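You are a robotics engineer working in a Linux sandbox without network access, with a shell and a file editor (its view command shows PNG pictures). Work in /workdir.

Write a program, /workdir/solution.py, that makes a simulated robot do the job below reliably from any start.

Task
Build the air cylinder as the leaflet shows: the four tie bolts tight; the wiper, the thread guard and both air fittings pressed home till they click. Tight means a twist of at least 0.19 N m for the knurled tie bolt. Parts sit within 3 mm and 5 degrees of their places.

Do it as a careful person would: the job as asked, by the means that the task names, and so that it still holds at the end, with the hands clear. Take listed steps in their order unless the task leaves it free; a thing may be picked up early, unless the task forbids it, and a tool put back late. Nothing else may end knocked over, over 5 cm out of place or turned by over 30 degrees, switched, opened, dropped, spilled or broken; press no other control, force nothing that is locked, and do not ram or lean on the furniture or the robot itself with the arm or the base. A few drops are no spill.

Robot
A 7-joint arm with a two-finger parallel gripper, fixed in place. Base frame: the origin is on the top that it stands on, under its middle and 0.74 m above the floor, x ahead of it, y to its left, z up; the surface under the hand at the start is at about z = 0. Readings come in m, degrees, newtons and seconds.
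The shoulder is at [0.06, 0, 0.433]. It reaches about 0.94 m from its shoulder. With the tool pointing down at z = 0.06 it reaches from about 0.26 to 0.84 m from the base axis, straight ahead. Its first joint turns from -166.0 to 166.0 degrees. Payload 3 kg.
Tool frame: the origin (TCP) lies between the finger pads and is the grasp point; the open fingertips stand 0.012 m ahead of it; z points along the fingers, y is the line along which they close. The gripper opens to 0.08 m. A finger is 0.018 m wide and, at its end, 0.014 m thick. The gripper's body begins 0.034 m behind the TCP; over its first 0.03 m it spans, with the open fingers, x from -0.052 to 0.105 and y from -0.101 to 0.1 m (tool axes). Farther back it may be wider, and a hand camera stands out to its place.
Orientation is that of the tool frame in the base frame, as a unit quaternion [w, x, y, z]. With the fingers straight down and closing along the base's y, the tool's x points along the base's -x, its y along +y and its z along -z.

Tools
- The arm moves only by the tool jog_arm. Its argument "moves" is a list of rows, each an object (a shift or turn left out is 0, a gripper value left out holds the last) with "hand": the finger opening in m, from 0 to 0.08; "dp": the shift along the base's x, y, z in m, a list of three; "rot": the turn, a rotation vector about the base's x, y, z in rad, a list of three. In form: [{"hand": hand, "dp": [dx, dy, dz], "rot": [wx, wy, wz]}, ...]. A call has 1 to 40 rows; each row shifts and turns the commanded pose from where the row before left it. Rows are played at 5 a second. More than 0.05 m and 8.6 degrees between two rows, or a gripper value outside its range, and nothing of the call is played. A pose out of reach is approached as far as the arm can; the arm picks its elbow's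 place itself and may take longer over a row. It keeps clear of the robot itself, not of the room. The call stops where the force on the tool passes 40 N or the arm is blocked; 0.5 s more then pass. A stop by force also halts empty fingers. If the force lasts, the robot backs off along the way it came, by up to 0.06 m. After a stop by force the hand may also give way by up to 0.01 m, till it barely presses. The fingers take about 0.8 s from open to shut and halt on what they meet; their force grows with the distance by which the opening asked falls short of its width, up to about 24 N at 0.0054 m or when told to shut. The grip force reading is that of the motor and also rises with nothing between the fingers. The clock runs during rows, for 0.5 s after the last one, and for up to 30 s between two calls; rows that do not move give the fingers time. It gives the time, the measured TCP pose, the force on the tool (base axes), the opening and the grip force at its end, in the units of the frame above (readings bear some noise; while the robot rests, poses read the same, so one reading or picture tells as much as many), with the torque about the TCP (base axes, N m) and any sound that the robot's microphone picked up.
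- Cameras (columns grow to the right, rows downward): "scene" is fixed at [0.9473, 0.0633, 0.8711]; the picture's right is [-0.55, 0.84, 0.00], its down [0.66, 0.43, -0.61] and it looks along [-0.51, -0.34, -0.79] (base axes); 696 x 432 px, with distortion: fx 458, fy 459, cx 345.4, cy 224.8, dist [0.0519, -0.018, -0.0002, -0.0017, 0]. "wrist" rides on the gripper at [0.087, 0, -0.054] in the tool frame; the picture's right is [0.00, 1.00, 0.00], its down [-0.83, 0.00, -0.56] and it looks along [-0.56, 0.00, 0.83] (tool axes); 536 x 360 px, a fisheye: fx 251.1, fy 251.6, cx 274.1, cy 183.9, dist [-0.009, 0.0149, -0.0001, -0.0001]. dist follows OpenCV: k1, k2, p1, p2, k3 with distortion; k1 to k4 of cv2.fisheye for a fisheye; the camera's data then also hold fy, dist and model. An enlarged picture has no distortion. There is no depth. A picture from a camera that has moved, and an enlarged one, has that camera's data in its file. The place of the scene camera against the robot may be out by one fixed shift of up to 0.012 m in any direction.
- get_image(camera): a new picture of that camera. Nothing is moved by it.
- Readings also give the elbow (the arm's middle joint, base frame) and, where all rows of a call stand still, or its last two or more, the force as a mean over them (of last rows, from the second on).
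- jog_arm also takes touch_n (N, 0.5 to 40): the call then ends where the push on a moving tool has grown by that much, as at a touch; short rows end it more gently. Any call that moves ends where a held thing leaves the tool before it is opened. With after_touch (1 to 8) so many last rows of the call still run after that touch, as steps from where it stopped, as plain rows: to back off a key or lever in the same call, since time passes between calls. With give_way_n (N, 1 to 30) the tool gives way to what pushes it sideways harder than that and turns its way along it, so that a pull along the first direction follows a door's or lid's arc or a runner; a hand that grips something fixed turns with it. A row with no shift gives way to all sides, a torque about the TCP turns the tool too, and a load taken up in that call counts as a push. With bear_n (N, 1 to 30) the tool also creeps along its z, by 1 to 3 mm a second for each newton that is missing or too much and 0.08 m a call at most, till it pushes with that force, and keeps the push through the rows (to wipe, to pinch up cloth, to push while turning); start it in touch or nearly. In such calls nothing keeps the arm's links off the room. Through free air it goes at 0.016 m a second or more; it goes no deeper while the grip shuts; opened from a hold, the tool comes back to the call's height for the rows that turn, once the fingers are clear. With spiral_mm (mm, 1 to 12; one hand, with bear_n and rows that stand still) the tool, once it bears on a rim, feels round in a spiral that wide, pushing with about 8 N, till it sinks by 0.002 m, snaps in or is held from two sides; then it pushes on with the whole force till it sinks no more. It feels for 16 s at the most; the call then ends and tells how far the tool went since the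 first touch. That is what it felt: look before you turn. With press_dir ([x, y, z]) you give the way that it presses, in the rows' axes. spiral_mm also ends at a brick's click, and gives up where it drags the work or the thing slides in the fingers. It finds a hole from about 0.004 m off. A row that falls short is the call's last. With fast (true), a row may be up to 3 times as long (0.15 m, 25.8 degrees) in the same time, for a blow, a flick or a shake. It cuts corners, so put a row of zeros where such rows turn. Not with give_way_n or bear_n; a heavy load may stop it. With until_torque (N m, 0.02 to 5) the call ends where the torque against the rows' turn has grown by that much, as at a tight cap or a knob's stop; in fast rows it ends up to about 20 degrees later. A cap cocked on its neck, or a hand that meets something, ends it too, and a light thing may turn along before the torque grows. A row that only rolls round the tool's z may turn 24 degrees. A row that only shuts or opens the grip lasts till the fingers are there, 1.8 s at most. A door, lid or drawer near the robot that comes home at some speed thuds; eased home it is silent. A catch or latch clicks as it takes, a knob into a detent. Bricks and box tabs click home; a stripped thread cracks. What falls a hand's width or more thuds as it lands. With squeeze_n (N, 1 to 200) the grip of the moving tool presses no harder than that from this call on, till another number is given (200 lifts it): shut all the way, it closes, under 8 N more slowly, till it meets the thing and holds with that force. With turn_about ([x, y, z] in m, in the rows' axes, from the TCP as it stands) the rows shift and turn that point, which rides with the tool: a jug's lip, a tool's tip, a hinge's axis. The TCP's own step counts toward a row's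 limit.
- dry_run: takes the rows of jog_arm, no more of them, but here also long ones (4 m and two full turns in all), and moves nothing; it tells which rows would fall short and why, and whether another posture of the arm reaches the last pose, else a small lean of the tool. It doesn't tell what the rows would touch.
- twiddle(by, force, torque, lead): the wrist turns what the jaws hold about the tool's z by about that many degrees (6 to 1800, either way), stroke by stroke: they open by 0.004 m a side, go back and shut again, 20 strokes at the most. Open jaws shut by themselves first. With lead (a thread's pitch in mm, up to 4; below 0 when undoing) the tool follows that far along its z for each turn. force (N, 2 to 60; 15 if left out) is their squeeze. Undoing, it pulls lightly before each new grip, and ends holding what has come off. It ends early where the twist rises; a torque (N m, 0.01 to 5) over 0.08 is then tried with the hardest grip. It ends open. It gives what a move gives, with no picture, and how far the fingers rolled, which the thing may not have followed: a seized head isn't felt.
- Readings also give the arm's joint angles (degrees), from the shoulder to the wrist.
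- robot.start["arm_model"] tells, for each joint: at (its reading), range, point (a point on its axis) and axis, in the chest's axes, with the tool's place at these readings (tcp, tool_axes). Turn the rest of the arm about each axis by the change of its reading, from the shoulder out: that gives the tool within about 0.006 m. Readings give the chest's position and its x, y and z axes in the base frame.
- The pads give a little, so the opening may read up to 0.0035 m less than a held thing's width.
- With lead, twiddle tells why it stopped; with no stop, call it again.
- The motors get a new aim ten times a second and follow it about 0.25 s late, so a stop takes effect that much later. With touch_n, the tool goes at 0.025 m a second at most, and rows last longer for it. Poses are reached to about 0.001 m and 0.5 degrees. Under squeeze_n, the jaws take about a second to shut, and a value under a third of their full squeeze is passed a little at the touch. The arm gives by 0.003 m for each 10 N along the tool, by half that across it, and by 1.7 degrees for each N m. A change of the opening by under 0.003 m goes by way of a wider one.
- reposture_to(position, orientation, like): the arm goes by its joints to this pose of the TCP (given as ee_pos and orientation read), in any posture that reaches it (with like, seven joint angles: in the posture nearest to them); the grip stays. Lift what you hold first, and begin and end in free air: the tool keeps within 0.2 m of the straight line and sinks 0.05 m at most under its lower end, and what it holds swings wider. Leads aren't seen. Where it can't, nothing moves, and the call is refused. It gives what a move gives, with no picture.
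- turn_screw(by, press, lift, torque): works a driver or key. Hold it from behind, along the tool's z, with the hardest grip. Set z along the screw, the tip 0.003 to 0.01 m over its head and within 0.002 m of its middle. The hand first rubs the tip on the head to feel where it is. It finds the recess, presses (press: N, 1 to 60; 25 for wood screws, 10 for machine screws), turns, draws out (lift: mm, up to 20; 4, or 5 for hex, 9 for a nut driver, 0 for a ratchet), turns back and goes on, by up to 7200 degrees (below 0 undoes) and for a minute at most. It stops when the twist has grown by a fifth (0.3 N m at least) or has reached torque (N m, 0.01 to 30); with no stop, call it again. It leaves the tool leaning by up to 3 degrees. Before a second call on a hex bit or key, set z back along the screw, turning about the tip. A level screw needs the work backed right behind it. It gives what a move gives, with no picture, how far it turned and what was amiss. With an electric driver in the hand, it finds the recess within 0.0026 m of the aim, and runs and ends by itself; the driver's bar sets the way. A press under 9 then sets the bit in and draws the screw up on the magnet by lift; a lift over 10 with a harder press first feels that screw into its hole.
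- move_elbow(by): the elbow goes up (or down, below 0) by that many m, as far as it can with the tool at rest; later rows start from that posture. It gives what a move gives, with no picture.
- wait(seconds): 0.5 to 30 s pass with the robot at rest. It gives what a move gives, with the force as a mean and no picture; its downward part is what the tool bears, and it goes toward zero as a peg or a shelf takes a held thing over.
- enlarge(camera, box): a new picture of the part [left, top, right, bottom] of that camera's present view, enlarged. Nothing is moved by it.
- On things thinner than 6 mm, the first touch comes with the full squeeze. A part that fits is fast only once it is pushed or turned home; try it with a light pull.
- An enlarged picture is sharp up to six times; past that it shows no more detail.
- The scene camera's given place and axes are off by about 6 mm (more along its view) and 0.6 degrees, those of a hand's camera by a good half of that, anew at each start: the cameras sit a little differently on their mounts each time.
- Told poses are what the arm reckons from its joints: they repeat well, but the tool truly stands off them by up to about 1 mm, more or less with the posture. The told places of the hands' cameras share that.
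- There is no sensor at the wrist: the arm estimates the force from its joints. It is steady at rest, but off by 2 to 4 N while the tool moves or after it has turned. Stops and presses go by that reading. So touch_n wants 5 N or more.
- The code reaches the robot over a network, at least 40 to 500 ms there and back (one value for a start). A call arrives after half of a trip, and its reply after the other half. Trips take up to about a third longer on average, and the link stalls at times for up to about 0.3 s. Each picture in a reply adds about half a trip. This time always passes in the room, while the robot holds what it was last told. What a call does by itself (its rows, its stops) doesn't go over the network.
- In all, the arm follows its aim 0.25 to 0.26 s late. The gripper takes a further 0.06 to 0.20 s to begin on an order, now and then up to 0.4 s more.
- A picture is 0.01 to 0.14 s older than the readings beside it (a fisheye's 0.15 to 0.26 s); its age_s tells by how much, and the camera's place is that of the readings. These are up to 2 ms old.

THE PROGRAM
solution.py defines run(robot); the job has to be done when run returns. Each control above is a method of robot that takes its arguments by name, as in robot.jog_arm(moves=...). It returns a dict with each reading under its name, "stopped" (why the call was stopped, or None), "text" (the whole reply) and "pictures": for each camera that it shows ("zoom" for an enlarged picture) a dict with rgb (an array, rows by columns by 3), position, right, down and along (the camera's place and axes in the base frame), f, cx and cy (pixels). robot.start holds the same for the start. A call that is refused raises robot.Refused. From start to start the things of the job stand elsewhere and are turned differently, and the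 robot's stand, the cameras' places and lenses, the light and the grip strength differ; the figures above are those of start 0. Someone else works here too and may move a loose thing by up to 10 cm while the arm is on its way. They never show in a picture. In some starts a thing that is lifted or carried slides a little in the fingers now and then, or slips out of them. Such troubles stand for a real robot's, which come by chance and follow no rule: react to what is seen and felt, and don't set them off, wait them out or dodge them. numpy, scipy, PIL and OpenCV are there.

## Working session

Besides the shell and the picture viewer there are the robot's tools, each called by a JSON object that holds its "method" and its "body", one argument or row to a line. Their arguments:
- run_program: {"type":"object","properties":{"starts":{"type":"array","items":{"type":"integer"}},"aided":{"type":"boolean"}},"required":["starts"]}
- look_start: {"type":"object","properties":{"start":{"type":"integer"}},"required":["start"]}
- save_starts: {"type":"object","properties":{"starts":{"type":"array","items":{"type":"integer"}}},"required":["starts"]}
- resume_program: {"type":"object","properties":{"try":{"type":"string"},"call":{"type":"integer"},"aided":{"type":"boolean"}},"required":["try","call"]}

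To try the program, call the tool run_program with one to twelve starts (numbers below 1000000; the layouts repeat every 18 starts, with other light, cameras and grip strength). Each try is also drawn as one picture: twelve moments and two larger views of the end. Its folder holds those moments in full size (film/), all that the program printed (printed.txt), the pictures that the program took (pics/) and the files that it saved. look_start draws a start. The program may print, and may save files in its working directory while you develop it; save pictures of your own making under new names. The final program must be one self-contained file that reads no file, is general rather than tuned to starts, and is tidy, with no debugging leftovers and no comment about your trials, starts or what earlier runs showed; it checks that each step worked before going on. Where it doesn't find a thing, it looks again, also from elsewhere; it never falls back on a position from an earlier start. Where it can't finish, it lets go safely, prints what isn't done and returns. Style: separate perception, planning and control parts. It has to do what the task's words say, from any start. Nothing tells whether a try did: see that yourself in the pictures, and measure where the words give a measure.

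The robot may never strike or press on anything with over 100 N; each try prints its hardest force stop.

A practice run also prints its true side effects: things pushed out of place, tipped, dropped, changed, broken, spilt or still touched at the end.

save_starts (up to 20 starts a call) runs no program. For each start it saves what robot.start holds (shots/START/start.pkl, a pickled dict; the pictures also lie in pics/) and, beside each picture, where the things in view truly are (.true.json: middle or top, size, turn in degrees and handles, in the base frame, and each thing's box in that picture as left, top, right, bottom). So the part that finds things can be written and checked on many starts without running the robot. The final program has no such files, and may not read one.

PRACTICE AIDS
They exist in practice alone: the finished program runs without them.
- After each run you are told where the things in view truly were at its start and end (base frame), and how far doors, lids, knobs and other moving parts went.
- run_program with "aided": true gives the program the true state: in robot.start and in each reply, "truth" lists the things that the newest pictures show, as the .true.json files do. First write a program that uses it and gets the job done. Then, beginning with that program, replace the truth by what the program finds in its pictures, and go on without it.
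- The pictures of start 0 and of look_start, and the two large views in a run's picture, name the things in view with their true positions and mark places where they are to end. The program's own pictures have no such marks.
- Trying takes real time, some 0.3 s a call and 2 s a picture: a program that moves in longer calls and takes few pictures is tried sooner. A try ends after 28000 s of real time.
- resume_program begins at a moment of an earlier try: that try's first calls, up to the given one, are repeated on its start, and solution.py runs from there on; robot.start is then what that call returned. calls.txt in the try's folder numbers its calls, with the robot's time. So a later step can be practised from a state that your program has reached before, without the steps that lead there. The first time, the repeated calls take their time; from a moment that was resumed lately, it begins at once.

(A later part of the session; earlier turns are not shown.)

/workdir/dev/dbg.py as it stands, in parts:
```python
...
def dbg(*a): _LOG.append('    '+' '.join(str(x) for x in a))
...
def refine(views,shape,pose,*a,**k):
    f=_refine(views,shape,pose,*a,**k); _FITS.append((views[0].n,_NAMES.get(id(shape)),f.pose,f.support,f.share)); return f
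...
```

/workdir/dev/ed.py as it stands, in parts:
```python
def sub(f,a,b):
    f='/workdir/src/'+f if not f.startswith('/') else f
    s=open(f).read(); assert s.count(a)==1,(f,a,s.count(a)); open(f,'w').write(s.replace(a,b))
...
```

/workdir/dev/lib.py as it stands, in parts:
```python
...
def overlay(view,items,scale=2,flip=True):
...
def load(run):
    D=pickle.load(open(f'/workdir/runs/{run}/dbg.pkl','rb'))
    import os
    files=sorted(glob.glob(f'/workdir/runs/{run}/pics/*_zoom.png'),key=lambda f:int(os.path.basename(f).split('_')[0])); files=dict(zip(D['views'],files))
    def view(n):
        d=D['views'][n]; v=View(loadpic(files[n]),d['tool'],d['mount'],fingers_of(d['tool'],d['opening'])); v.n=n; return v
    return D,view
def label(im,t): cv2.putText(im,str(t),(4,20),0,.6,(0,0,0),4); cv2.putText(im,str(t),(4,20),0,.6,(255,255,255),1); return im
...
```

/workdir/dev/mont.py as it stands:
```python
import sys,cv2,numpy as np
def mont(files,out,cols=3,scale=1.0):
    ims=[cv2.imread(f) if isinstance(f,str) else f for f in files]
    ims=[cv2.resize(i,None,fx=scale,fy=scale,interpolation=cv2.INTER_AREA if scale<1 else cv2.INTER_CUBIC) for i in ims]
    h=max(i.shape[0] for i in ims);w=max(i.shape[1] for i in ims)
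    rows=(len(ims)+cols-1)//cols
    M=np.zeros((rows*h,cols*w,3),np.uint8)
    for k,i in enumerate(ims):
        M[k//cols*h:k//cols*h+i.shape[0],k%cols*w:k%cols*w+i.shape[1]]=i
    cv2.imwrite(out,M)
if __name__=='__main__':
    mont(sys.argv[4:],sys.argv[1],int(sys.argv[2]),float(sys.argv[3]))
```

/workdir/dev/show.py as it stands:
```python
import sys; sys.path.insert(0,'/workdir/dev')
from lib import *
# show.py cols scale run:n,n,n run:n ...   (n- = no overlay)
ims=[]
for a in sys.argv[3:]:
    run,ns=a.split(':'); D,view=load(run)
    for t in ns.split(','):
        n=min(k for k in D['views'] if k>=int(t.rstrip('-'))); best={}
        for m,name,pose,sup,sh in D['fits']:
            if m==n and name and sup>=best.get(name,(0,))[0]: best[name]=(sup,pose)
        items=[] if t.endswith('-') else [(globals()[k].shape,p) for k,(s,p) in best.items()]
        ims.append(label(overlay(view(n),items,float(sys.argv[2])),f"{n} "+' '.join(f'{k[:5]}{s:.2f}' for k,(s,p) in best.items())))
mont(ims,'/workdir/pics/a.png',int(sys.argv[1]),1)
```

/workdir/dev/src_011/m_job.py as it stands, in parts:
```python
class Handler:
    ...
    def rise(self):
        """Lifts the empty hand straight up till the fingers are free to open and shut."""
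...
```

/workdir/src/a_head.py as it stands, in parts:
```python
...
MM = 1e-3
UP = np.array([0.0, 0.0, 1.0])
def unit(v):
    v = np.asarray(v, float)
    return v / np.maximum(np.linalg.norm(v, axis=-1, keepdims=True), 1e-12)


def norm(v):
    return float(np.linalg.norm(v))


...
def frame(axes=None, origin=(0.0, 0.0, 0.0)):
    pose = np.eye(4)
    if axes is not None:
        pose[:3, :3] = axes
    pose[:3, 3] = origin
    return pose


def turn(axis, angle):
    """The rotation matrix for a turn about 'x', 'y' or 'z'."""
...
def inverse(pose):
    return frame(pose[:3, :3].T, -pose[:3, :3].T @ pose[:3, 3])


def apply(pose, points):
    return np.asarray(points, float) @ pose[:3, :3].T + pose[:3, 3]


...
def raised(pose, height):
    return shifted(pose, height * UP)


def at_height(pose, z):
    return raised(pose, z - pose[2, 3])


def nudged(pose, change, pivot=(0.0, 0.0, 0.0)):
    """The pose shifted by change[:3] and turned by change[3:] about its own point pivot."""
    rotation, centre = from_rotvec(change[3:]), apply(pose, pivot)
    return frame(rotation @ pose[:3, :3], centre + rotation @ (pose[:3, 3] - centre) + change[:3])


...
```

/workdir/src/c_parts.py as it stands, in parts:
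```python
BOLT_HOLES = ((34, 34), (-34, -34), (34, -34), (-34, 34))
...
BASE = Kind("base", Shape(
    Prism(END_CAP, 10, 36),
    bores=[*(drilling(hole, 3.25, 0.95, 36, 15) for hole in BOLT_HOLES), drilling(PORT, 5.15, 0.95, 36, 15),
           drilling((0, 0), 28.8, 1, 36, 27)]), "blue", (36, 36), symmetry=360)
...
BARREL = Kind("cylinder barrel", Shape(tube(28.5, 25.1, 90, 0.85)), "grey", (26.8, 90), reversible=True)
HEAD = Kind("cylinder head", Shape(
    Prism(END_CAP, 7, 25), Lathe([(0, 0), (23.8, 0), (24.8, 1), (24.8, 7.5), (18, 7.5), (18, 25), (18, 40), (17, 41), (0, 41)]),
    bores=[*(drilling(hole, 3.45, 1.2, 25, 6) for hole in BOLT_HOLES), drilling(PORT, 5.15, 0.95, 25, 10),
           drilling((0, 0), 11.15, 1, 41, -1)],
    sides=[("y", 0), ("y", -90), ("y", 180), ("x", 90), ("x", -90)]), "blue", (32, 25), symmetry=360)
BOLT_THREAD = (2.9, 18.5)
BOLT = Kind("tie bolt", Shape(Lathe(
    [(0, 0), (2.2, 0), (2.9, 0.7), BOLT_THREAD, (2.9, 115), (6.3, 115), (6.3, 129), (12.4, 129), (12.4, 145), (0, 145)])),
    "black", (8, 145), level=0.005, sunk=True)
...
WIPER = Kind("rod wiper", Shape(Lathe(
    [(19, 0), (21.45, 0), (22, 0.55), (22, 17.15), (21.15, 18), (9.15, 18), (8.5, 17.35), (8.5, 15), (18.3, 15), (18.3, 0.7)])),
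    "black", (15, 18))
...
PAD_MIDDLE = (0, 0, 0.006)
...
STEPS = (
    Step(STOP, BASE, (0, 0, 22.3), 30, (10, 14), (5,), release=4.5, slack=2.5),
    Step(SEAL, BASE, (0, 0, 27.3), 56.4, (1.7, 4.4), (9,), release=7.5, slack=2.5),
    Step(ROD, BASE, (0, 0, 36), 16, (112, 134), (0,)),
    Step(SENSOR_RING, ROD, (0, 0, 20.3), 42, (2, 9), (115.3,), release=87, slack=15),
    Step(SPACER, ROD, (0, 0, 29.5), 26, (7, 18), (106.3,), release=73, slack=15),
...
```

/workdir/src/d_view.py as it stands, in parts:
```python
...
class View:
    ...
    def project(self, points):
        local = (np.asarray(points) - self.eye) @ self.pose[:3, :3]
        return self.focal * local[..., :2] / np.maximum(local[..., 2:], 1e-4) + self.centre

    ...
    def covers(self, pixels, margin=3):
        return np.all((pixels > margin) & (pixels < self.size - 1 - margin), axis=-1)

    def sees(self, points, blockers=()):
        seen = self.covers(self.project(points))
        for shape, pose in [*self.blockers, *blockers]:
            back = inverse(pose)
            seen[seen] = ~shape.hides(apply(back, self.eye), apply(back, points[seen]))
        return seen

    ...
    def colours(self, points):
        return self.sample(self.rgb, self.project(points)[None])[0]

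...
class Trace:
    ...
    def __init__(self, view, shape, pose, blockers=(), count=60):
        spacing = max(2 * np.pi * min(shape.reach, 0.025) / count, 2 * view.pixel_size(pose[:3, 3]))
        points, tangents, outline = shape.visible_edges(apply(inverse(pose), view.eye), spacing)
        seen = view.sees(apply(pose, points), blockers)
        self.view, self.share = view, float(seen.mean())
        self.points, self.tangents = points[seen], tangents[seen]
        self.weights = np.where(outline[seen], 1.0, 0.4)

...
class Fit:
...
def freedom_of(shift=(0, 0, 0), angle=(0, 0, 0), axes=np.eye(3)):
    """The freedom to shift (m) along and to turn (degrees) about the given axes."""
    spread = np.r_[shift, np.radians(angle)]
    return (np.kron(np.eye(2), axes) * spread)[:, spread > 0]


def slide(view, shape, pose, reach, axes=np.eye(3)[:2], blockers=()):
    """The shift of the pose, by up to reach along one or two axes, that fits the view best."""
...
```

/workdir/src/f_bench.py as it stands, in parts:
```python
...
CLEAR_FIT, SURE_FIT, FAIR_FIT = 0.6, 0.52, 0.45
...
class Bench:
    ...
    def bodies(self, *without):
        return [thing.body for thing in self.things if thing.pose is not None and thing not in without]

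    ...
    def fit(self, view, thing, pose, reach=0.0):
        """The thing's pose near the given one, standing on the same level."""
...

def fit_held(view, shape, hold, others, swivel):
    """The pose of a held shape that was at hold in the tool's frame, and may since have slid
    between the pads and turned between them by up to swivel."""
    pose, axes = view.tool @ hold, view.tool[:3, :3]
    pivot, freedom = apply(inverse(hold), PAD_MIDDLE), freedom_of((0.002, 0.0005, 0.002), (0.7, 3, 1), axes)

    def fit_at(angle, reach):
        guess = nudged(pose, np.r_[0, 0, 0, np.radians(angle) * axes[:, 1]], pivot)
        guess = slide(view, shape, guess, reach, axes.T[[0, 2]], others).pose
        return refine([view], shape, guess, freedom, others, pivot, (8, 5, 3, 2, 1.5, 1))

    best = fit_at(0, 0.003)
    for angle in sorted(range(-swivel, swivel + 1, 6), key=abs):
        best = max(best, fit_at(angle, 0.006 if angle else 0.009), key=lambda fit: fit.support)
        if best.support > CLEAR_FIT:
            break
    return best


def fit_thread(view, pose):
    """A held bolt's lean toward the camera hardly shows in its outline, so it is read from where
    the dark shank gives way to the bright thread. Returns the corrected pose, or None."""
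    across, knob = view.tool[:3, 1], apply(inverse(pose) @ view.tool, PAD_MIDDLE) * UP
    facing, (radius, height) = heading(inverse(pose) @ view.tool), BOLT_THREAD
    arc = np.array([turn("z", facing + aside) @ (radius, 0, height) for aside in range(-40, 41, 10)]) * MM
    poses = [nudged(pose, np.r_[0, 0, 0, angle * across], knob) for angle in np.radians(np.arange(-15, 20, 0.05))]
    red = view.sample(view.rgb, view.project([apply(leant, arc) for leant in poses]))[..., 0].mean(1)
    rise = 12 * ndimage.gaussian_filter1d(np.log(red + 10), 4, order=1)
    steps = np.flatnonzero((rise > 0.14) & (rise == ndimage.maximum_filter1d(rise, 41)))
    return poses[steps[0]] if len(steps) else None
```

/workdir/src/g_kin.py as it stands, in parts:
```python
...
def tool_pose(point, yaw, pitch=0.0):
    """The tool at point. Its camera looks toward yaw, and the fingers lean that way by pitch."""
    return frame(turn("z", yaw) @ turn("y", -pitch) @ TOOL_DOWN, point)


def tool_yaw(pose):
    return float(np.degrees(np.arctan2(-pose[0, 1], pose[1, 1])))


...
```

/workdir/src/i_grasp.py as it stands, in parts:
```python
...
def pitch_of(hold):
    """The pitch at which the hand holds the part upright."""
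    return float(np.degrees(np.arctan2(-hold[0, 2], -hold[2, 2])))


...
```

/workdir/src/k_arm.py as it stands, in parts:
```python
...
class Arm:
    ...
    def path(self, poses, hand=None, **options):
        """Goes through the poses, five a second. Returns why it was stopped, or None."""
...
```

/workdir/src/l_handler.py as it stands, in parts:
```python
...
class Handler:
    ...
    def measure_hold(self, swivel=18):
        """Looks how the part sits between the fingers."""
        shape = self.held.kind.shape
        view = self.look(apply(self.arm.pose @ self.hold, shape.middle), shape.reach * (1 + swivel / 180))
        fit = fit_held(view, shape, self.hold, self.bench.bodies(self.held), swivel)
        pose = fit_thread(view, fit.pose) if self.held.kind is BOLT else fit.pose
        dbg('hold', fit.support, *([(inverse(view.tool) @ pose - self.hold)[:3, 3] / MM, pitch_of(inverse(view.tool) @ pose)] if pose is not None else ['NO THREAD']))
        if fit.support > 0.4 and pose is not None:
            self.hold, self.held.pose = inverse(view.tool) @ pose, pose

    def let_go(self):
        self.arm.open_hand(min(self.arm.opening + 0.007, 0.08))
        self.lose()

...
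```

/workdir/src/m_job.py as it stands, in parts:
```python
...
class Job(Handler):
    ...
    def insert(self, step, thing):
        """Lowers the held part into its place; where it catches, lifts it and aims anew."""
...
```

```bash
cd /workdir; cat > dev/h2.py <<'E'
import sys; sys.path.insert(0,'/workdir/dev')
from lib import *
cases=[c for c in pickle.load(open('/workdir/dev/holds.pkl','rb')) if c['i'] in (8,9,10,11)]
def fit_held2(view, shape, hold, others, swivel, play):
    pose, across = view.tool @ hold, view.tool[:3, 1]
    axes = np.c_[play * unit(np.cross(across, UP)), across, UP]
    pivot, freedom = apply(inverse(hold), PAD_MIDDLE), np.c_[freedom_of((0.002, 0.0005, 0.002), axes=axes), freedom_of(angle=(0.7, 3, 1), axes=view.tool[:3,:3])]
    def fit_at(angle, reach):
        guess = nudged(pose, np.r_[0, 0, 0, np.radians(angle) * across], pivot)
        guess = slide(view, shape, guess, reach, axes.T[[0, 2]], others).pose
        return refine([view], shape, guess, freedom, others, pivot, (8, 5, 3, 2, 1.5, 1))
    best = fit_at(0, 0.003)
    for angle in sorted(range(-swivel, swivel + 1, 6), key=abs):
        best = max(best, fit_at(angle, 0.006 if angle else 0.009), key=lambda fit: fit.support)
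        if best.support > CLEAR_FIT: break
    return best
def A(v,h): f=fit_held(v,BOLT.shape,h,(),18); return fit_thread(v,f.pose),f.support
def Bv(v,h,play=.1): f=fit_held2(v,BOLT.shape,h,(),18,play); return fit_thread(v,f.pose),f.support
def C(v,h,play=.1):
    p,s=Bv(v,h,play)
    if p is None: return p,s
    f=refine([v],BOLT.shape,p,freedom_of((0.0002,0.0005,0.002),(.3,0,0),v.tool[:3,:3]),(),apply(inverse(h),PAD_MIDDLE),(5,3,2,1.5,1))
    return fit_thread(v,f.pose),f.support
V={'A':A,'B':Bv,'B3':partial(Bv,play=.03),'C':C}; R={k:[] for k in V}; last=None
for c in cases:
    if c['run']!=last: D,view=load(c['run']); last=c['run']
    try: v=view(c['n'])
    except Exception: continue
    for k,f in V.items():
        p,s=f(v,c['hold'])
        if p is None: print(k,'no thread',c['run'],c['n']); continue
        kn=(apply(p,(0,0,.139))-apply(v.tool@c['hold'],(0,0,.139)))@v.tool[:3,:3]/MM
        R[k].append((c['run'][:3]+c['run'][-3:]+f":{c['n']}",(c['true']['centre']-apply(p,BOLT.shape.middle))@v.tool[:3,:3]/MM,s,kn))
for k,r in R.items():
    d=np.array([x[1] for x in r]); print(k,len(r),d.mean(0).round(2),d.std(0).round(2),'sup',np.percentile([x[2] for x in r],[0,5,50]).round(2),'knob',np.mean([x[3] for x in r],0).round(2),np.std([x[3] for x in r],0).round(2))
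    print('   ',' '.join(f'{n}{e.round(1)}' for n,e,s,kn in r if norm(e-d.mean(0))>1.7))
E
time python3 dev/h2.py
```

```text
A 139 [ 0.98  0.15 -0.59] [0.72 0.42 0.65] sup [0.59 0.61 0.71] knob [-0.75 -0.11  0.52] [0.87 0.19 0.66]
    017100:280[-0.2 -0.6 -3.9] 017102:302[ 2.7  0.3 -1.6] 017105:257[-0.4  1.  -0.2] 017105:299[-0.7  0.5  0. ] 017t98:261[ 2.2  0.  -1.9] 019114:302[-0.6  0.5  0.4] 020130:250[-0.1 -0.5  0.8] 020131:299[-1.4  0.2  1.6] 020132:265[ 2.1  0.5 -1.9] 020132:307[ 2.9  0.1 -3.1] 022150:292[-1.  -0.4  0.2]
B 139 [ 0.71  0.15 -0.25] [0.59 0.43 0.46] sup [0.59 0.62 0.71] knob [-0.32 -0.1   0.18] [0.39 0.19 0.55]
    017105:257[-0.8  1.   0.1] 017t98:281[ 2.3  0.5 -1.1] 020132:307[ 1.6  0.  -1.8]
B3 139 [ 0.56  0.15 -0.12] [0.56 0.43 0.48] sup [0.59 0.61 0.7 ] knob [-0.08 -0.1   0.04] [0.15 0.19 0.56]
    017100:280[ 0.1 -0.7 -1.6] 017t98:281[ 2.8  0.5 -1.5] 020129:219[2.1 0.8 0.1]
C 139 [ 0.71  0.15 -0.2 ] [0.58 0.42 0.43] sup [0.51 0.57 0.7 ] knob [-0.37 -0.11  0.12] [0.38 0.19 0.46]
    017105:257[-0.8  1.   0.1] 017t98:281[ 2.3  0.5 -1.1]
real	0m50.090s
user	0m47.666s
sys	0m2.065s
```

```bash
cd /workdir; cat > dev/h3.py <<'E'
exec(open('/workdir/dev/h2.py').read().split("V={")[0])
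ims=[];last=None
for c in cases[-60::5]:
    if c['run']!=last: D,view=load(c['run']); last=c['run']
    v=view(c['n']); p,s=C(v,c['hold']); v2=view(c['n']+1)
    for (vv,pt,half) in ((v2,(0,0,.009),22),):
        im=overlay(vv,[(BOLT.shape,p)],7,False); u,w=(vv.project(apply(p,pt))*7).astype(int); h=half*7
        cr=im[max(w-h,0):w+h,max(u-100,0):u+100][::-1,::-1]
        if cr.size: ims.append(label(np.ascontiguousarray(cv2.resize(cr,(200,2*h))),f"{((c['true']['centre']-apply(p,BOLT.shape.middle))@v.tool[:3,0]/MM):.1f}"))
mont(ims,'/workdir/pics/a.png',6,1)
E
python3 dev/h3.py
```

```text
(no output)
```

View /workdir/pics/a.png

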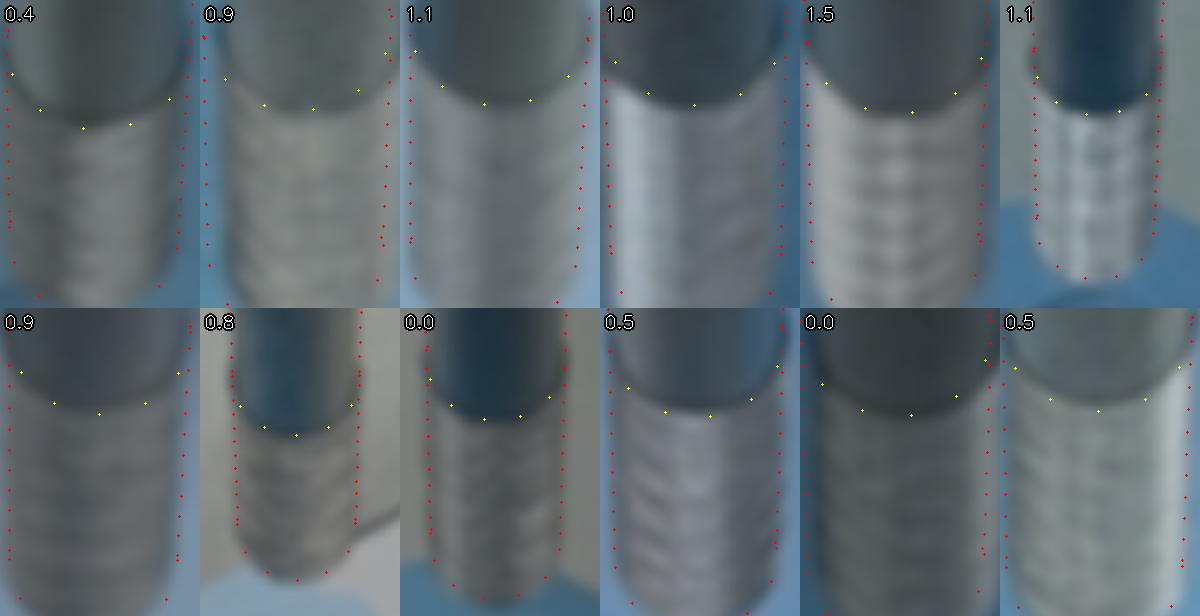

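```bash
cd /workdir; cat > dev/h4.py <<'E'
exec(open('/workdir/dev/h2.py').read().split("V={")[0])
last=None; R=[]
for c in cases:
    if c['run']!=last: D,view=load(c['run']); last=c['run']
    n=c['n']; ns=[k for k in D['views'] if k>n+1]
    if not ns or ns[0]>n+6: continue
    v=view(n); p,s=Bv(v,c['hold'],.03); h=inverse(v.tool)@p
    head=[P for m,k,P,s_,_ in D['fits'] if m==n+1 and k=='HEAD']
    if not head: continue
    seat=head[0]@frame(None,np.array(STEPS[c['i']].seat)*MM)
    v2=view(ns[0]); g=frame(None,apply(v2.tool@h,(0,0,.139))-(0,0,.139))
    g=raised(g,-.0003)
    f=refine([v2],BOLT.shape,g,freedom_of((.003,.003,0)),[(HEAD.shape,head[0]),(BASE.shape,raised(head[0],-.115))],windows=(8,5,3,2,1.5,1))
    f2=refine([v2],HEAD.shape,head[0],freedom_of((.002,.002,0)),[(BOLT.shape,head[0]@frame(None,np.array(STEPS[i].seat)*MM)) for i in range(8,c['i']+1)],windows=(8,5,3,2,1.5,1))
    A_=v2.tool[:3,:3]
    T=min(D['truth'][ns[0]],key=lambda t:norm(t['centre']-apply(g,BOLT.shape.middle)))
    R.append(np.r_[((f.pose-g)[:3,3]@A_)[:2],((f.pose-seat)[:3,3]@A_)[:2],((f2.pose-head[0])[:3,3]@A_)[:2],((g-seat)[:3,3]@A_),((T['centre']-seat[:3,3])@A_)[:2]]/MM)
R=np.array(R); print(len(R),'knob shift at release xy | knob - sighted seat | head now - sighted | held knob - seat xyz | true-sighted'); print(np.median(R,0).round(2)); print((1.48*np.median(abs(R-np.median(R,0)),0)).round(2))
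E
python3 dev/h4.py
```

```text
138 knob shift at release xy | knob - sighted seat | head now - sighted | held knob - seat xyz | true-sighted
[-1.06 -0.04 -0.54 -0.12 -0.13 -0.05  0.58  0.05  0.12 -0.31  0.01]
[0.82 0.41 0.52 0.53 0.33 0.28 0.56 0.39 0.38 2.01 0.77]
```

```bash
cd /workdir; cat > dev/h5.py <<'E'
src=open('/workdir/dev/h2.py').read()
exec(src.split("V={")[0])
def C2(v,h,play=.03,reach=0):
    p,s=Bv(v,h,play)
    if p is None: return p,s
    fr=freedom_of((0.00005,0.0005,0.002),(.3,0,0),v.tool[:3,:3])
    if reach: p=slide(v,BOLT.shape,p,reach,UP[None]).pose
    f=refine([v],BOLT.shape,p,fr,(),apply(inverse(h),PAD_MIDDLE),(5,3,2,1.5,1))
    return fit_thread(v,f.pose),f.support
def E_(v,h,play=.03):
    p,s=Bv(v,h,play)
    if p is None: return p,s
    f=fit_held2(v,BOLT.shape,inverse(v.tool)@p,(),0,play)
    return fit_thread(v,f.pose),f.support
c=dict([c for c in cases if c['run']=='022_start156'][-1]); c['n']=317; c['true']={'centre':np.array([.5135,.072,.234])}; cases.append(c)
V={'C2':C2,'C3':partial(C2,reach=.003),'E':E_}
exec("R={k:[]"+src.split("R={k:[]")[1])
for k in R: print(k,R[k][-1])
E
time python3 dev/h5.py
```

```text
C2 140 [ 0.54  0.15 -0.02] [0.55 0.42 0.45] sup [0.5  0.57 0.7 ] knob [-0.09 -0.1  -0.06] [0.15 0.2  0.47]
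    017t98:281[ 2.8  0.5 -1.5] 020129:219[2.1 0.9 0. ]
C3 140 [ 0.54  0.15 -0.01] [0.56 0.42 0.46] sup [0.51 0.57 0.7 ] knob [-0.08 -0.11 -0.06] [0.16 0.19 0.46]
    017t98:281[ 2.8  0.5 -1.5] 020129:219[2.1 0.9 0. ]
E 140 [ 0.55  0.16 -0.03] [0.57 0.42 0.46] sup [0.51 0.57 0.7 ] knob [-0.1  -0.1  -0.05] [0.21 0.19 0.48]
    017t98:281[ 2.8  0.5 -1.4]
C2 ('022156:317', array([0.6394, 0.1518, 0.3569]), np.float64(0.5917176817459259), array([ 0.1553, -0.1282, -0.4778]))
C3 ('022156:317', array([0.6423, 0.1517, 0.3568]), np.float64(0.5946856026674937), array([ 0.1524, -0.1183, -0.4777]))
E ('022156:317', array([0.5193, 0.1308, 0.508 ]), np.float64(0.594483505295621), array([ 0.3201, -0.0997, -0.6275]))
real	0m54.238s
user	0m53.103s
sys	0m1.939s
```

```bash
cd /workdir; cat > dev/h6.py <<'E'
import sys; sys.path.insert(0,'/workdir/dev')
from lib import *
allc=pickle.load(open('/workdir/dev/holds.pkl','rb')); last=None; R={}
for c in allc:
    if c['run']!=last: D=pickle.load(open(f"/workdir/runs/{c['run']}/dbg.pkl",'rb')); last=c['run']
    n=c['n']; ns=[k for k in D['views'] if k>n+1]
    if not ns or n+2 not in D['truth']: continue
    near=lambda k,p: np.array(min((t for t in D['truth'][k] if t['name']==c['true']['name']),key=lambda t:norm((np.array(t['centre'])-p)[:2]),default=dict(centre=[9,9,9]))['centre'])
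    a=near(n+2,c['true']['centre']); b=near(n+4,a) if n+4 in D['truth'] else a+1
    if norm((a-b)[:2])<.005: R.setdefault(c['i'] if c['i'] not in (9,10,11) else 8,[]).append(((a-b)@turn('z',tool_yaw(D['views'][n]['tool'])))[:2]/MM)
for k,r in R.items(): print(k,len(r),np.mean(r,0).round(2),np.std(r,0).round(2))
print(tool_pose((0,0,0),0)[:3,0])
E
python3 dev/h6.py
```

```text
0 45 [-0.02 -0.12] [0.36 0.41]
1 45 [ 0.33 -0.08] [0.54 0.53]
2 36 [-0.13  0.02] [0.77 0.51]
3 42 [0.22 0.16] [0.63 0.58]
4 42 [ 0.36 -0.01] [0.54 0.39]
5 43 [ 0.27 -0.01] [0.59 0.55]
6 38 [0.24 0.01] [0.57 0.78]
7 32 [ 0.38 -0.02] [0.56 0.51]
8 138 [-1.01  0.23] [0.74 0.7 ]
12 19 [ 0.1 -0. ] [0.48 0.43]
13 17 [1.21 0.11] [0.46 0.51]
14 17 [-0.15  0.01] [0.73 0.71]
15 18 [0. 0.] [0. 0.]
16 4 [ 0.8  -0.64] [0.21 0.38]
[-1.  0.  0.]
```

```bash
cd /workdir; cat > dev/h7.py <<'E'
import sys; sys.path.insert(0,'/workdir/dev')
from lib import *
# knob position of bolts as the close look finds it against truth, and as seen over tight bolts against the head in the same view
R=[];Q=[]
for f in sorted(glob.glob('/workdir/runs/02[02]_*/log.txt')):
    run=f.split('/')[-2]; txt=open(f).read()
    if 'bush proper' not in txt: continue
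    D,view=load(run)
    seg=txt.split('===== bronze rod bush 12')[1].split('===== bush proper')[0]
    ns=[int(m) for m in re.findall(r'^(\d+) enlarge.*\n    mate',seg,re.M)][-4:]
    for n in ns:
        v=view(n); H=[P for m,k,P,s,_ in D['fits'] if m==n and k=='HEAD'][0]
        B=[H@frame(None,(x*MM,y*MM,-.090)) for x,y in BOLT_HOLES]
        H=refine([v],HEAD.shape,at_height(H,.1145),freedom_of((.002,.002,0),(0,0,.5)),[(BOLT.shape,b) for b in B]).pose
        B=[H@frame(None,(x*MM,y*MM,-.090)) for x,y in BOLT_HOLES]
        for b in B:
            ft=refine([v],BOLT.shape,b,freedom_of((.003,.003,0)),[(HEAD.shape,H),(BASE.shape,raised(H,-.1145)),(BARREL.shape,raised(H,-.083))]+[(BOLT.shape,o) for o in B if o is not b],windows=(5,3,2,1.5,1))
            ray=v.eye-apply(b,(0,0,.14)); u=unit(ray*(1,1,0))
            if ft.support>.45 and v.covers(v.project(apply(b,(0,0,.14))),50): R.append((np.degrees(np.arctan2(norm(ray[:2]),ray[2])),norm(ray)/MM,(ft.pose-b)[:3,3]@u/MM))
R=np.array(R)
for lo in range(0,60,10):
    r=R[(R[:,0]>=lo)&(R[:,0]<lo+10)]
    if len(r): print(lo,len(r),np.median(r,0).round(2),r[:,2].std().round(2))
E
python3 dev/h7.py; python3 dev/show.py 2 1.3 022_start149:$(grep -B1 -m9 '    hold' runs/022_start149/log.txt | tail -2 | head -1 | cut -d' ' -f1),$(( $(grep -B1 -m9 '    hold' runs/022_start149/log.txt | tail -2 | head -1 | cut -d' ' -f1) + 3 ))
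```

```text
0 10 [ 9.38 92.95 -0.16] 0.28
10 7 [11.89 95.15  0.2 ] 0.24
20 8 [ 29.32 105.47  -0.3 ] 0.27
30 24 [ 34.83 114.9   -0.12] 0.21
40 50 [ 43.02 126.67  -0.15] 0.25
50 26 [ 56.71 167.72  -0.5 ] 0.33
```

View /workdir/pics/a.png

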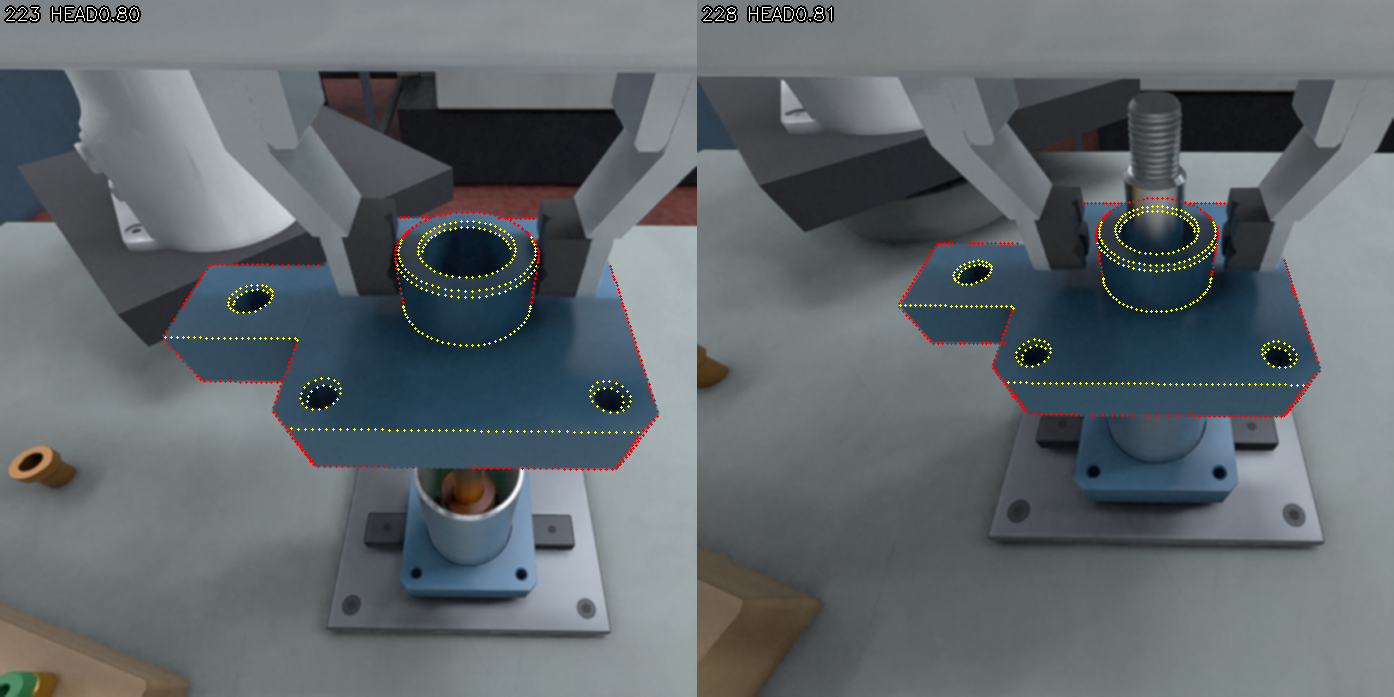

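```bash
cd /workdir; cat > dev/h8.py <<'E'
import sys; sys.path.insert(0,'/workdir/dev')
from lib import *
R=[];ims=[]
for f in sorted(glob.glob('/workdir/runs/02[02]_*/log.txt')):
    run=f.split('/')[-2]; txt=open(f).read()
    if 'fitting 16' not in txt or 'bush proper' not in txt: continue
    D,view=load(run)
    ns=[int(m) for m in re.findall(r'^(\d+) enlarge.*\n    mate',txt.split('fitting 16')[1],re.M)][:1]
    for n in ns:
        v=view(n); B=[P for m,k,P,s,_ in D['fits'] if m==n and k=='BASE'][0]
        for x,y in ((34,34),(34,-34)):
            b=B@frame(None,(x*MM,y*MM,.0245)); u=unit((v.eye-b[:3,3])*(1,1,0)); hs=np.arange(14,26,.05)
            pts=b[:3,3]+u*.00295+hs[:,None]*MM*UP
            if not v.sees(pts).all(): continue
            red=v.colours(pts)[:,0]; rise=-ndimage.gaussian_filter1d(np.log(red+10),5,order=1)
            R.append((hs[np.argmax(rise)],rise.max()*100))
            if len(ims)<6:
                im=overlay(v,[(BOLT.shape,b),(BASE.shape,B)],4,False); uu,w=(v.project(apply(b,(0,0,.016)))*4).astype(int)
                cr=im[max(w-150,0):w+150,max(uu-100,0):uu+100][::-1,::-1]
                if cr.shape[:2]==(300,200): ims.append(np.ascontiguousarray(cr))
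print(np.array(R).T.round(1)); mont(ims,'/workdir/pics/a.png',6,1)
E
python3 dev/h8.py
```

```text
[[20.1 19.8 20.1 20.1 20.3 20.4 20.3 23.4 21.  20.9 19.7 20.1 19.3 20.2 20.  19.8 20.5 20.5 19.8 24.6 23.7 25.5]
 [ 1.4  2.2  1.6  2.2  3.8  1.   2.4  0.2  0.1  1.7  1.9  2.5  0.9  1.8  0.8  2.   2.1  1.2  2.   0.1  0.1  0.7]]
```

View /workdir/pics/a.png

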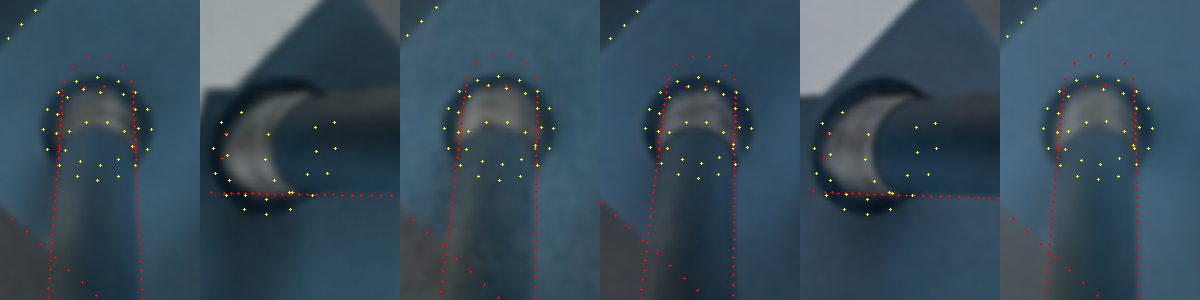

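```bash
cd /workdir; cat dev/ed.py; python3 - <<'E'
import sys; sys.path.insert(0,'/workdir/dev')
import re
def sub(f,a,b):
    s=open('/workdir/src/'+f).read(); assert s.count(a)==1,(f,a,s.count(a)); open('/workdir/src/'+f,'w').write(s.replace(a,b))
sub('c_parts.py','BOLT_THREAD = (2.9, 18.5)','BOLT_THREAD = (2.95, 20)')
sub('c_parts.py','[(0, 0), (2.2, 0), (2.9, 0.7), BOLT_THREAD, (2.9, 115), (6.3, 115), (6.3, 129), (12.4, 129), (12.4, 145), (0, 145)]','[(0, 0), (1.8, 0), (2.9, 2), BOLT_THREAD, (2.95, 115), (6.3, 115), (6.3, 129.3), (12.4, 129.3), (12.4, 145.3), (0, 145.3)]')
s=open('/workdir/src/f_bench.py').read()
a=s.index('def fit_held('); b=s.index('def fit_thread(')
s=s[:a]+'''def fit_held(view, shape, hold, others, swivel, play=1.0):
    """The pose of a held shape that was at hold in the tool's frame, and may since have turned between the
    pads by up to swivel and slid between them: downward, and sideways by play times as much."""
    pose, across = view.tool @ hold, view.tool[:3, 1]
    pivot, axes = apply(inverse(hold), PAD_MIDDLE), np.c_[play * unit(np.cross(across, UP)), across, UP]
    freedom = np.c_[freedom_of((0.002, 0.0005, 0.002), axes=axes), freedom_of(angle=(0.7, 3, 1), axes=view.tool[:3, :3])]

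    def fit_at(angle, reach):
        guess = nudged(pose, np.r_[0, 0, 0, np.radians(angle) * across], pivot)
        guess = slide(view, shape, guess, reach, axes.T[[0, 2]], others).pose
        return refine([view], shape, guess, freedom, others, pivot, (8, 5, 3, 2, 1.5, 1))

    best = fit_at(0, 0.003)
    for angle in sorted(range(-swivel, swivel + 1, 6), key=abs):
        best = max(best, fit_at(angle, 0.006 if angle else 0.009), key=lambda fit: fit.support)
        if best.support > CLEAR_FIT:
            break
    return best


def fit_held_bolt(view, shape, hold, others, swivel):
    """A bolt is too slim to show how far off it is, so it is taken to slide only downward."""
    for angle in (swivel, 0):
        fit = fit_held(view, shape, hold, others, angle, play=0.03)
        fit.pose = fit_thread(view, fit.pose)
        if fit.pose is None:
            return Fit(None)
        hold = inverse(view.tool) @ fit.pose
    return fit


'''+s[b:]
open('/workdir/src/f_bench.py','w').write(s)
s=open('/workdir/src/l_handler.py').read()
a=s.index('        fit = fit_held(view'); b=s.index('    def let_go')
s=s[:a]+'''        fit = (fit_held_bolt if self.held.kind is BOLT else fit_held)(view, shape, self.hold, self.bench.bodies(self.held), swivel)
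        dbg('hold', fit.support, *([(inverse(view.tool) @ fit.pose - self.hold)[:3, 3] / MM, pitch_of(inverse(view.tool) @ fit.pose)] if fit.pose is not None else ['NO THREAD']))
        if fit.support > 0.4:
            self.hold, self.held.pose = inverse(view.tool) @ fit.pose, fit.pose

'''+s[b:]
open('/workdir/src/l_handler.py','w').write(s)
sub('d_view.py','float(seen.mean())','seen.sum() / max(len(seen), 1)')
E
cat > dev/h9.py <<'E'
import sys; sys.path.insert(0,'/workdir/dev')
from lib import *
want=set(map(int,sys.argv[1:])); last=None; R={}
for c in pickle.load(open('/workdir/dev/holds.pkl','rb')):
    if (want and c['i'] not in want) or c['i']==15 or (not want and c['run']<'019'): continue
    if c['run']!=last: D,view=load(c['run']); last=c['run']
    v=view(c['n']); k=STEPS[c['i']].kind
    f=(fit_held_bolt if k is BOLT else fit_held)(v,k.shape,c['hold'],(),18)
    if f.pose is None: print('none',c['run'],c['n']); continue
    R.setdefault((k.name,tuple(c['true']['size'])),[]).append(np.r_[(c['true']['centre']-apply(f.pose,k.shape.middle))@turn('z',tool_yaw(v.tool)+180)/MM,f.support])
for k,r in R.items(): print(k,len(r),np.mean(r,0).round(2),np.std(r,0).round(2))
E
python3 dev/h9.py
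```

```text
def sub(f,a,b):
    f='/workdir/src/'+f if not f.startswith('/') else f
    s=open(f).read(); assert s.count(a)==1,(f,a,s.count(a)); open(f,'w').write(s.replace(a,b))
def between(f,a,b,new):
    f='/workdir/src/'+f if not f.startswith('/') else f
    s=open(f).read(); assert s.count(a)==1,(f,a,s.count(a)); i=s.index(a); k=s.index(b,i+1) if b else len(s); open(f,'w').write(s[:i]+new+s[k:])
('yellow end stop', (0.03, 0.03, 0.014)) 30 [-0.04 -0.22 -0.59  0.78] [0.55 0.44 0.32 0.02]
('barrel seal', (0.057, 0.057, 0.004)) 30 [-0.49 -0.26 -0.74  0.77] [0.39 0.46 0.37 0.02]
('piston rod', (0.049, 0.049, 0.15)) 24 [ 0.35 -0.35 -0.4   0.73] [0.46 0.41 0.42 0.04]
('sensor ring', (0.042, 0.042, 0.009)) 30 [-0.16 -0.13 -0.52  0.77] [0.31 0.36 0.39 0.03]
('stroke spacer', (0.026, 0.026, 0.018)) 30 [-0.36 -0.11 -0.84  0.75] [0.42 0.45 0.36 0.04]
('bumper ring', (0.032, 0.032, 0.01)) 31 [-0.34 -0.15 -0.62  0.78] [0.45 0.46 0.32 0.05]
('cylinder barrel', (0.057, 0.057, 0.09)) 26 [ 0.3  -0.1  -0.65  0.63] [0.37 0.38 0.59 0.02]
('cylinder head', (0.124, 0.088, 0.041)) 20 [-0.21 -0.26 -0.31  0.76] [0.59 0.49 0.62 0.06]
('tie bolt', (0.025, 0.025, 0.145)) 95 [ 0.26 -0.15  0.14  0.67] [0.49 0.43 0.44 0.06]
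('bronze rod bush', (0.03, 0.03, 0.028)) 19 [-0.4   0.06 -0.77  0.69] [0.36 0.41 0.36 0.04]
('rod wiper', (0.044, 0.044, 0.018)) 17 [-1.29 -0.03 -1.08  0.63] [0.52 0.41 0.49 0.04]
('red thread guard', (0.019, 0.019, 0.02)) 17 [ 0.38 -0.   -0.15  0.67] [0.44 0.34 0.27 0.03]
('green air fitting', (0.017, 0.017, 0.032)) 17 [ 0.12  0.12 -0.47  0.77] [0.61 0.37 2.3  0.08]
```

```bash
cd /workdir; python3 - <<'E'
import sys; sys.path.insert(0,'/workdir/dev')
from ed import *
sub('c_parts.py','[(19, 0), (21.45, 0), (22, 0.55), (22, 17.15), (21.15, 18),','[(19, 0), (21.7, 0), (22.25, 0.55), (22.25, 17.15), (21.4, 18),')
E
sed -i 's/^for k,r in R.items(): print(.*/&; print(np.array([x for x in r if norm(x[:3])>2]).round(1))/' dev/h9.py; python3 dev/h9.py 13 16; python3 dev/sum2.py 022_start154 | cut -c1-420;  python3 dev/sum2.py 022_start157; python3 dev/sum2.py 022_start156 13;  python3 dev/sum2.py 022_start144
```

```text
('rod wiper', (0.044, 0.044, 0.018)) 17 [-0.6  -0.04 -0.64  0.6 ] [0.56 0.41 0.49 0.04]
[[-1.7 -0.6 -1.2  0.6]]
('green air fitting', (0.017, 0.017, 0.032)) 17 [ 0.12  0.12 -0.47  0.77] [0.61 0.37 2.3  0.08]
[[-2.  -0.7  8.6  0.6]]
3 [28] look111:0.08/p18 <not where seen> look120:0.76/p10 hold128:0.79/10 d87 seat133:0.73/0.4
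7 [46] look201:0.81/p-0 DROP T slip c.62 P219(3,0.75,477) look226:0.81/p-0 hold232:0.83/1 hold235:0.81/1 d0 seat240:0.82/0.4
12 [24] look334:0.79/p-43 DROP T <arm fell short (out of r> GAVE UP 12
13 [6] <arm fell short (out of r> GAVE UP 13
14 [6] <arm fell short (out of r> GAVE UP 14
15 [6] <arm fell short (out of r> GAVE UP 15
16 [6] <arm fell short (out of r> GAVE UP 16
2 [45] look90:0.67/p-0 DROP T slip c.56 P107(98,0.66,296) look114:0.70/p-38 hold120:0.65/-17 hold124:0.60/-19 d-0 seat129:0.76/0.0
5 [53] look176:0.79/p25 DROP T slip c.85 P191(180,0.85,214) <out of hand's reach> c.82 P199(180,0.83,221) <out of hand's reach> c.83 P205(180,0.86,229) <out of hand's reach> c.78 P211(180,0.82,213) <out of hand's reach> c.79 P217(180,0.82,217) <out of hand's reach> c.81 P223(180,0.84,224) <out of hand's reach> GAVE UP 5
6 [49] look231:0.73/p-56 DROP T slip c.71 P251(90,0.62,181) look258:0.67/p18 hold264:0.69/-72 hold268:0.70/-72 d1 seat273:0.66/0.1
7 [46] look281:0.79/p-0 DROP T slip c.76 P299(0,0.7,444) look306:0.81/p0 hold312:0.82/-0 hold315:0.78/-0 d-0 seat320:0.78/0.1
8 [86] look327:0.64/p0 DROP T slip c.78 P344(86,0.77,226) <out of hand's reach> c.80 P356(85,0.77,222) <out of hand's reach> c.77 P368(85,0.77,222) <out of hand's reach> c.80 P380(85,0.77,222) <out of hand's reach> c.77 P392(83,0.75,224) <out of hand's reach> c.80 P404(85,0.77,226) <out of hand's reach> GAVE UP 8
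13 [52] look433:0.59/p-10 DROP T slip c.65 P448(179,0.62,163) <out of hand's reach> c.66 P455(179,0.62,189) <out of hand's reach> c.65 P461(179,0.63,203) <out of hand's reach> c.65 P467(179,0.63,201) <out of hand's reach> c.66 P473(179,0.64,208) <out of hand's reach> c.66 P479(179,0.64,206) <out of hand's reach> GAVE UP 13
0 [27] look50:0.06/p-0 <not where seen> look59:0.85/p-0 hold67:0.79/-0 d5 seat72:0.81/0.2
1 [80] look79:0.82/p-0 DROP T slip c.56 P97(175,0.29,-40) c.58 P106(160,0.81,317) look113:0.82/p-10 <arm fell short (stopped > c.58 P125(3,0.31,-23) c.56 P134(160,0.79,284) look139:0.79/p0 hold145:0.82/-13 hold148:0.76/-13 d9 seat153:0.62/0.5
2 [72] look160:0.77/p-0 DROP T slip c.58 P177(98,0.63,258) look184:0.77/p10 hold190:0.50/-80 setdown194/1 <it, or a part in its way> c.72 P206(0,0.73,355) look212:0.67/p0 hold218:0.77/0 hold221:0.74/0 d0 seat226:0.75/0.7
6 [73] look293:0.77/p-56 DROP T slip c.75 P310(90,0.64,195) look317:0.70/p10 hold323:0.60/-80 setdown327/91 <it needs a new grip> c.72 P338(90,0.65,204) look345:0.59/p32 hold351:0.70/-58 hold355:0.63/-58 d1 seat360:0.53/0.1
7 [46] look368:0.80/p-0 DROP T slip c.80 P386(0,0.76,462) look393:0.78/p0 hold399:0.83/-0 hold402:0.79/-0 d-1 seat407:0.78/0.1
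8 [65] look414:0.57/p-0 DROP T slip c.79 P431(88,0.53,56) <out of hand's reach> c.45 P443(90,0.5,47) c.76 P452(86,0.8,242) look459:0.78/p-38 hold465:0.81/48 hold468:0.83/48 d1 seat473:0.72/0.3
```

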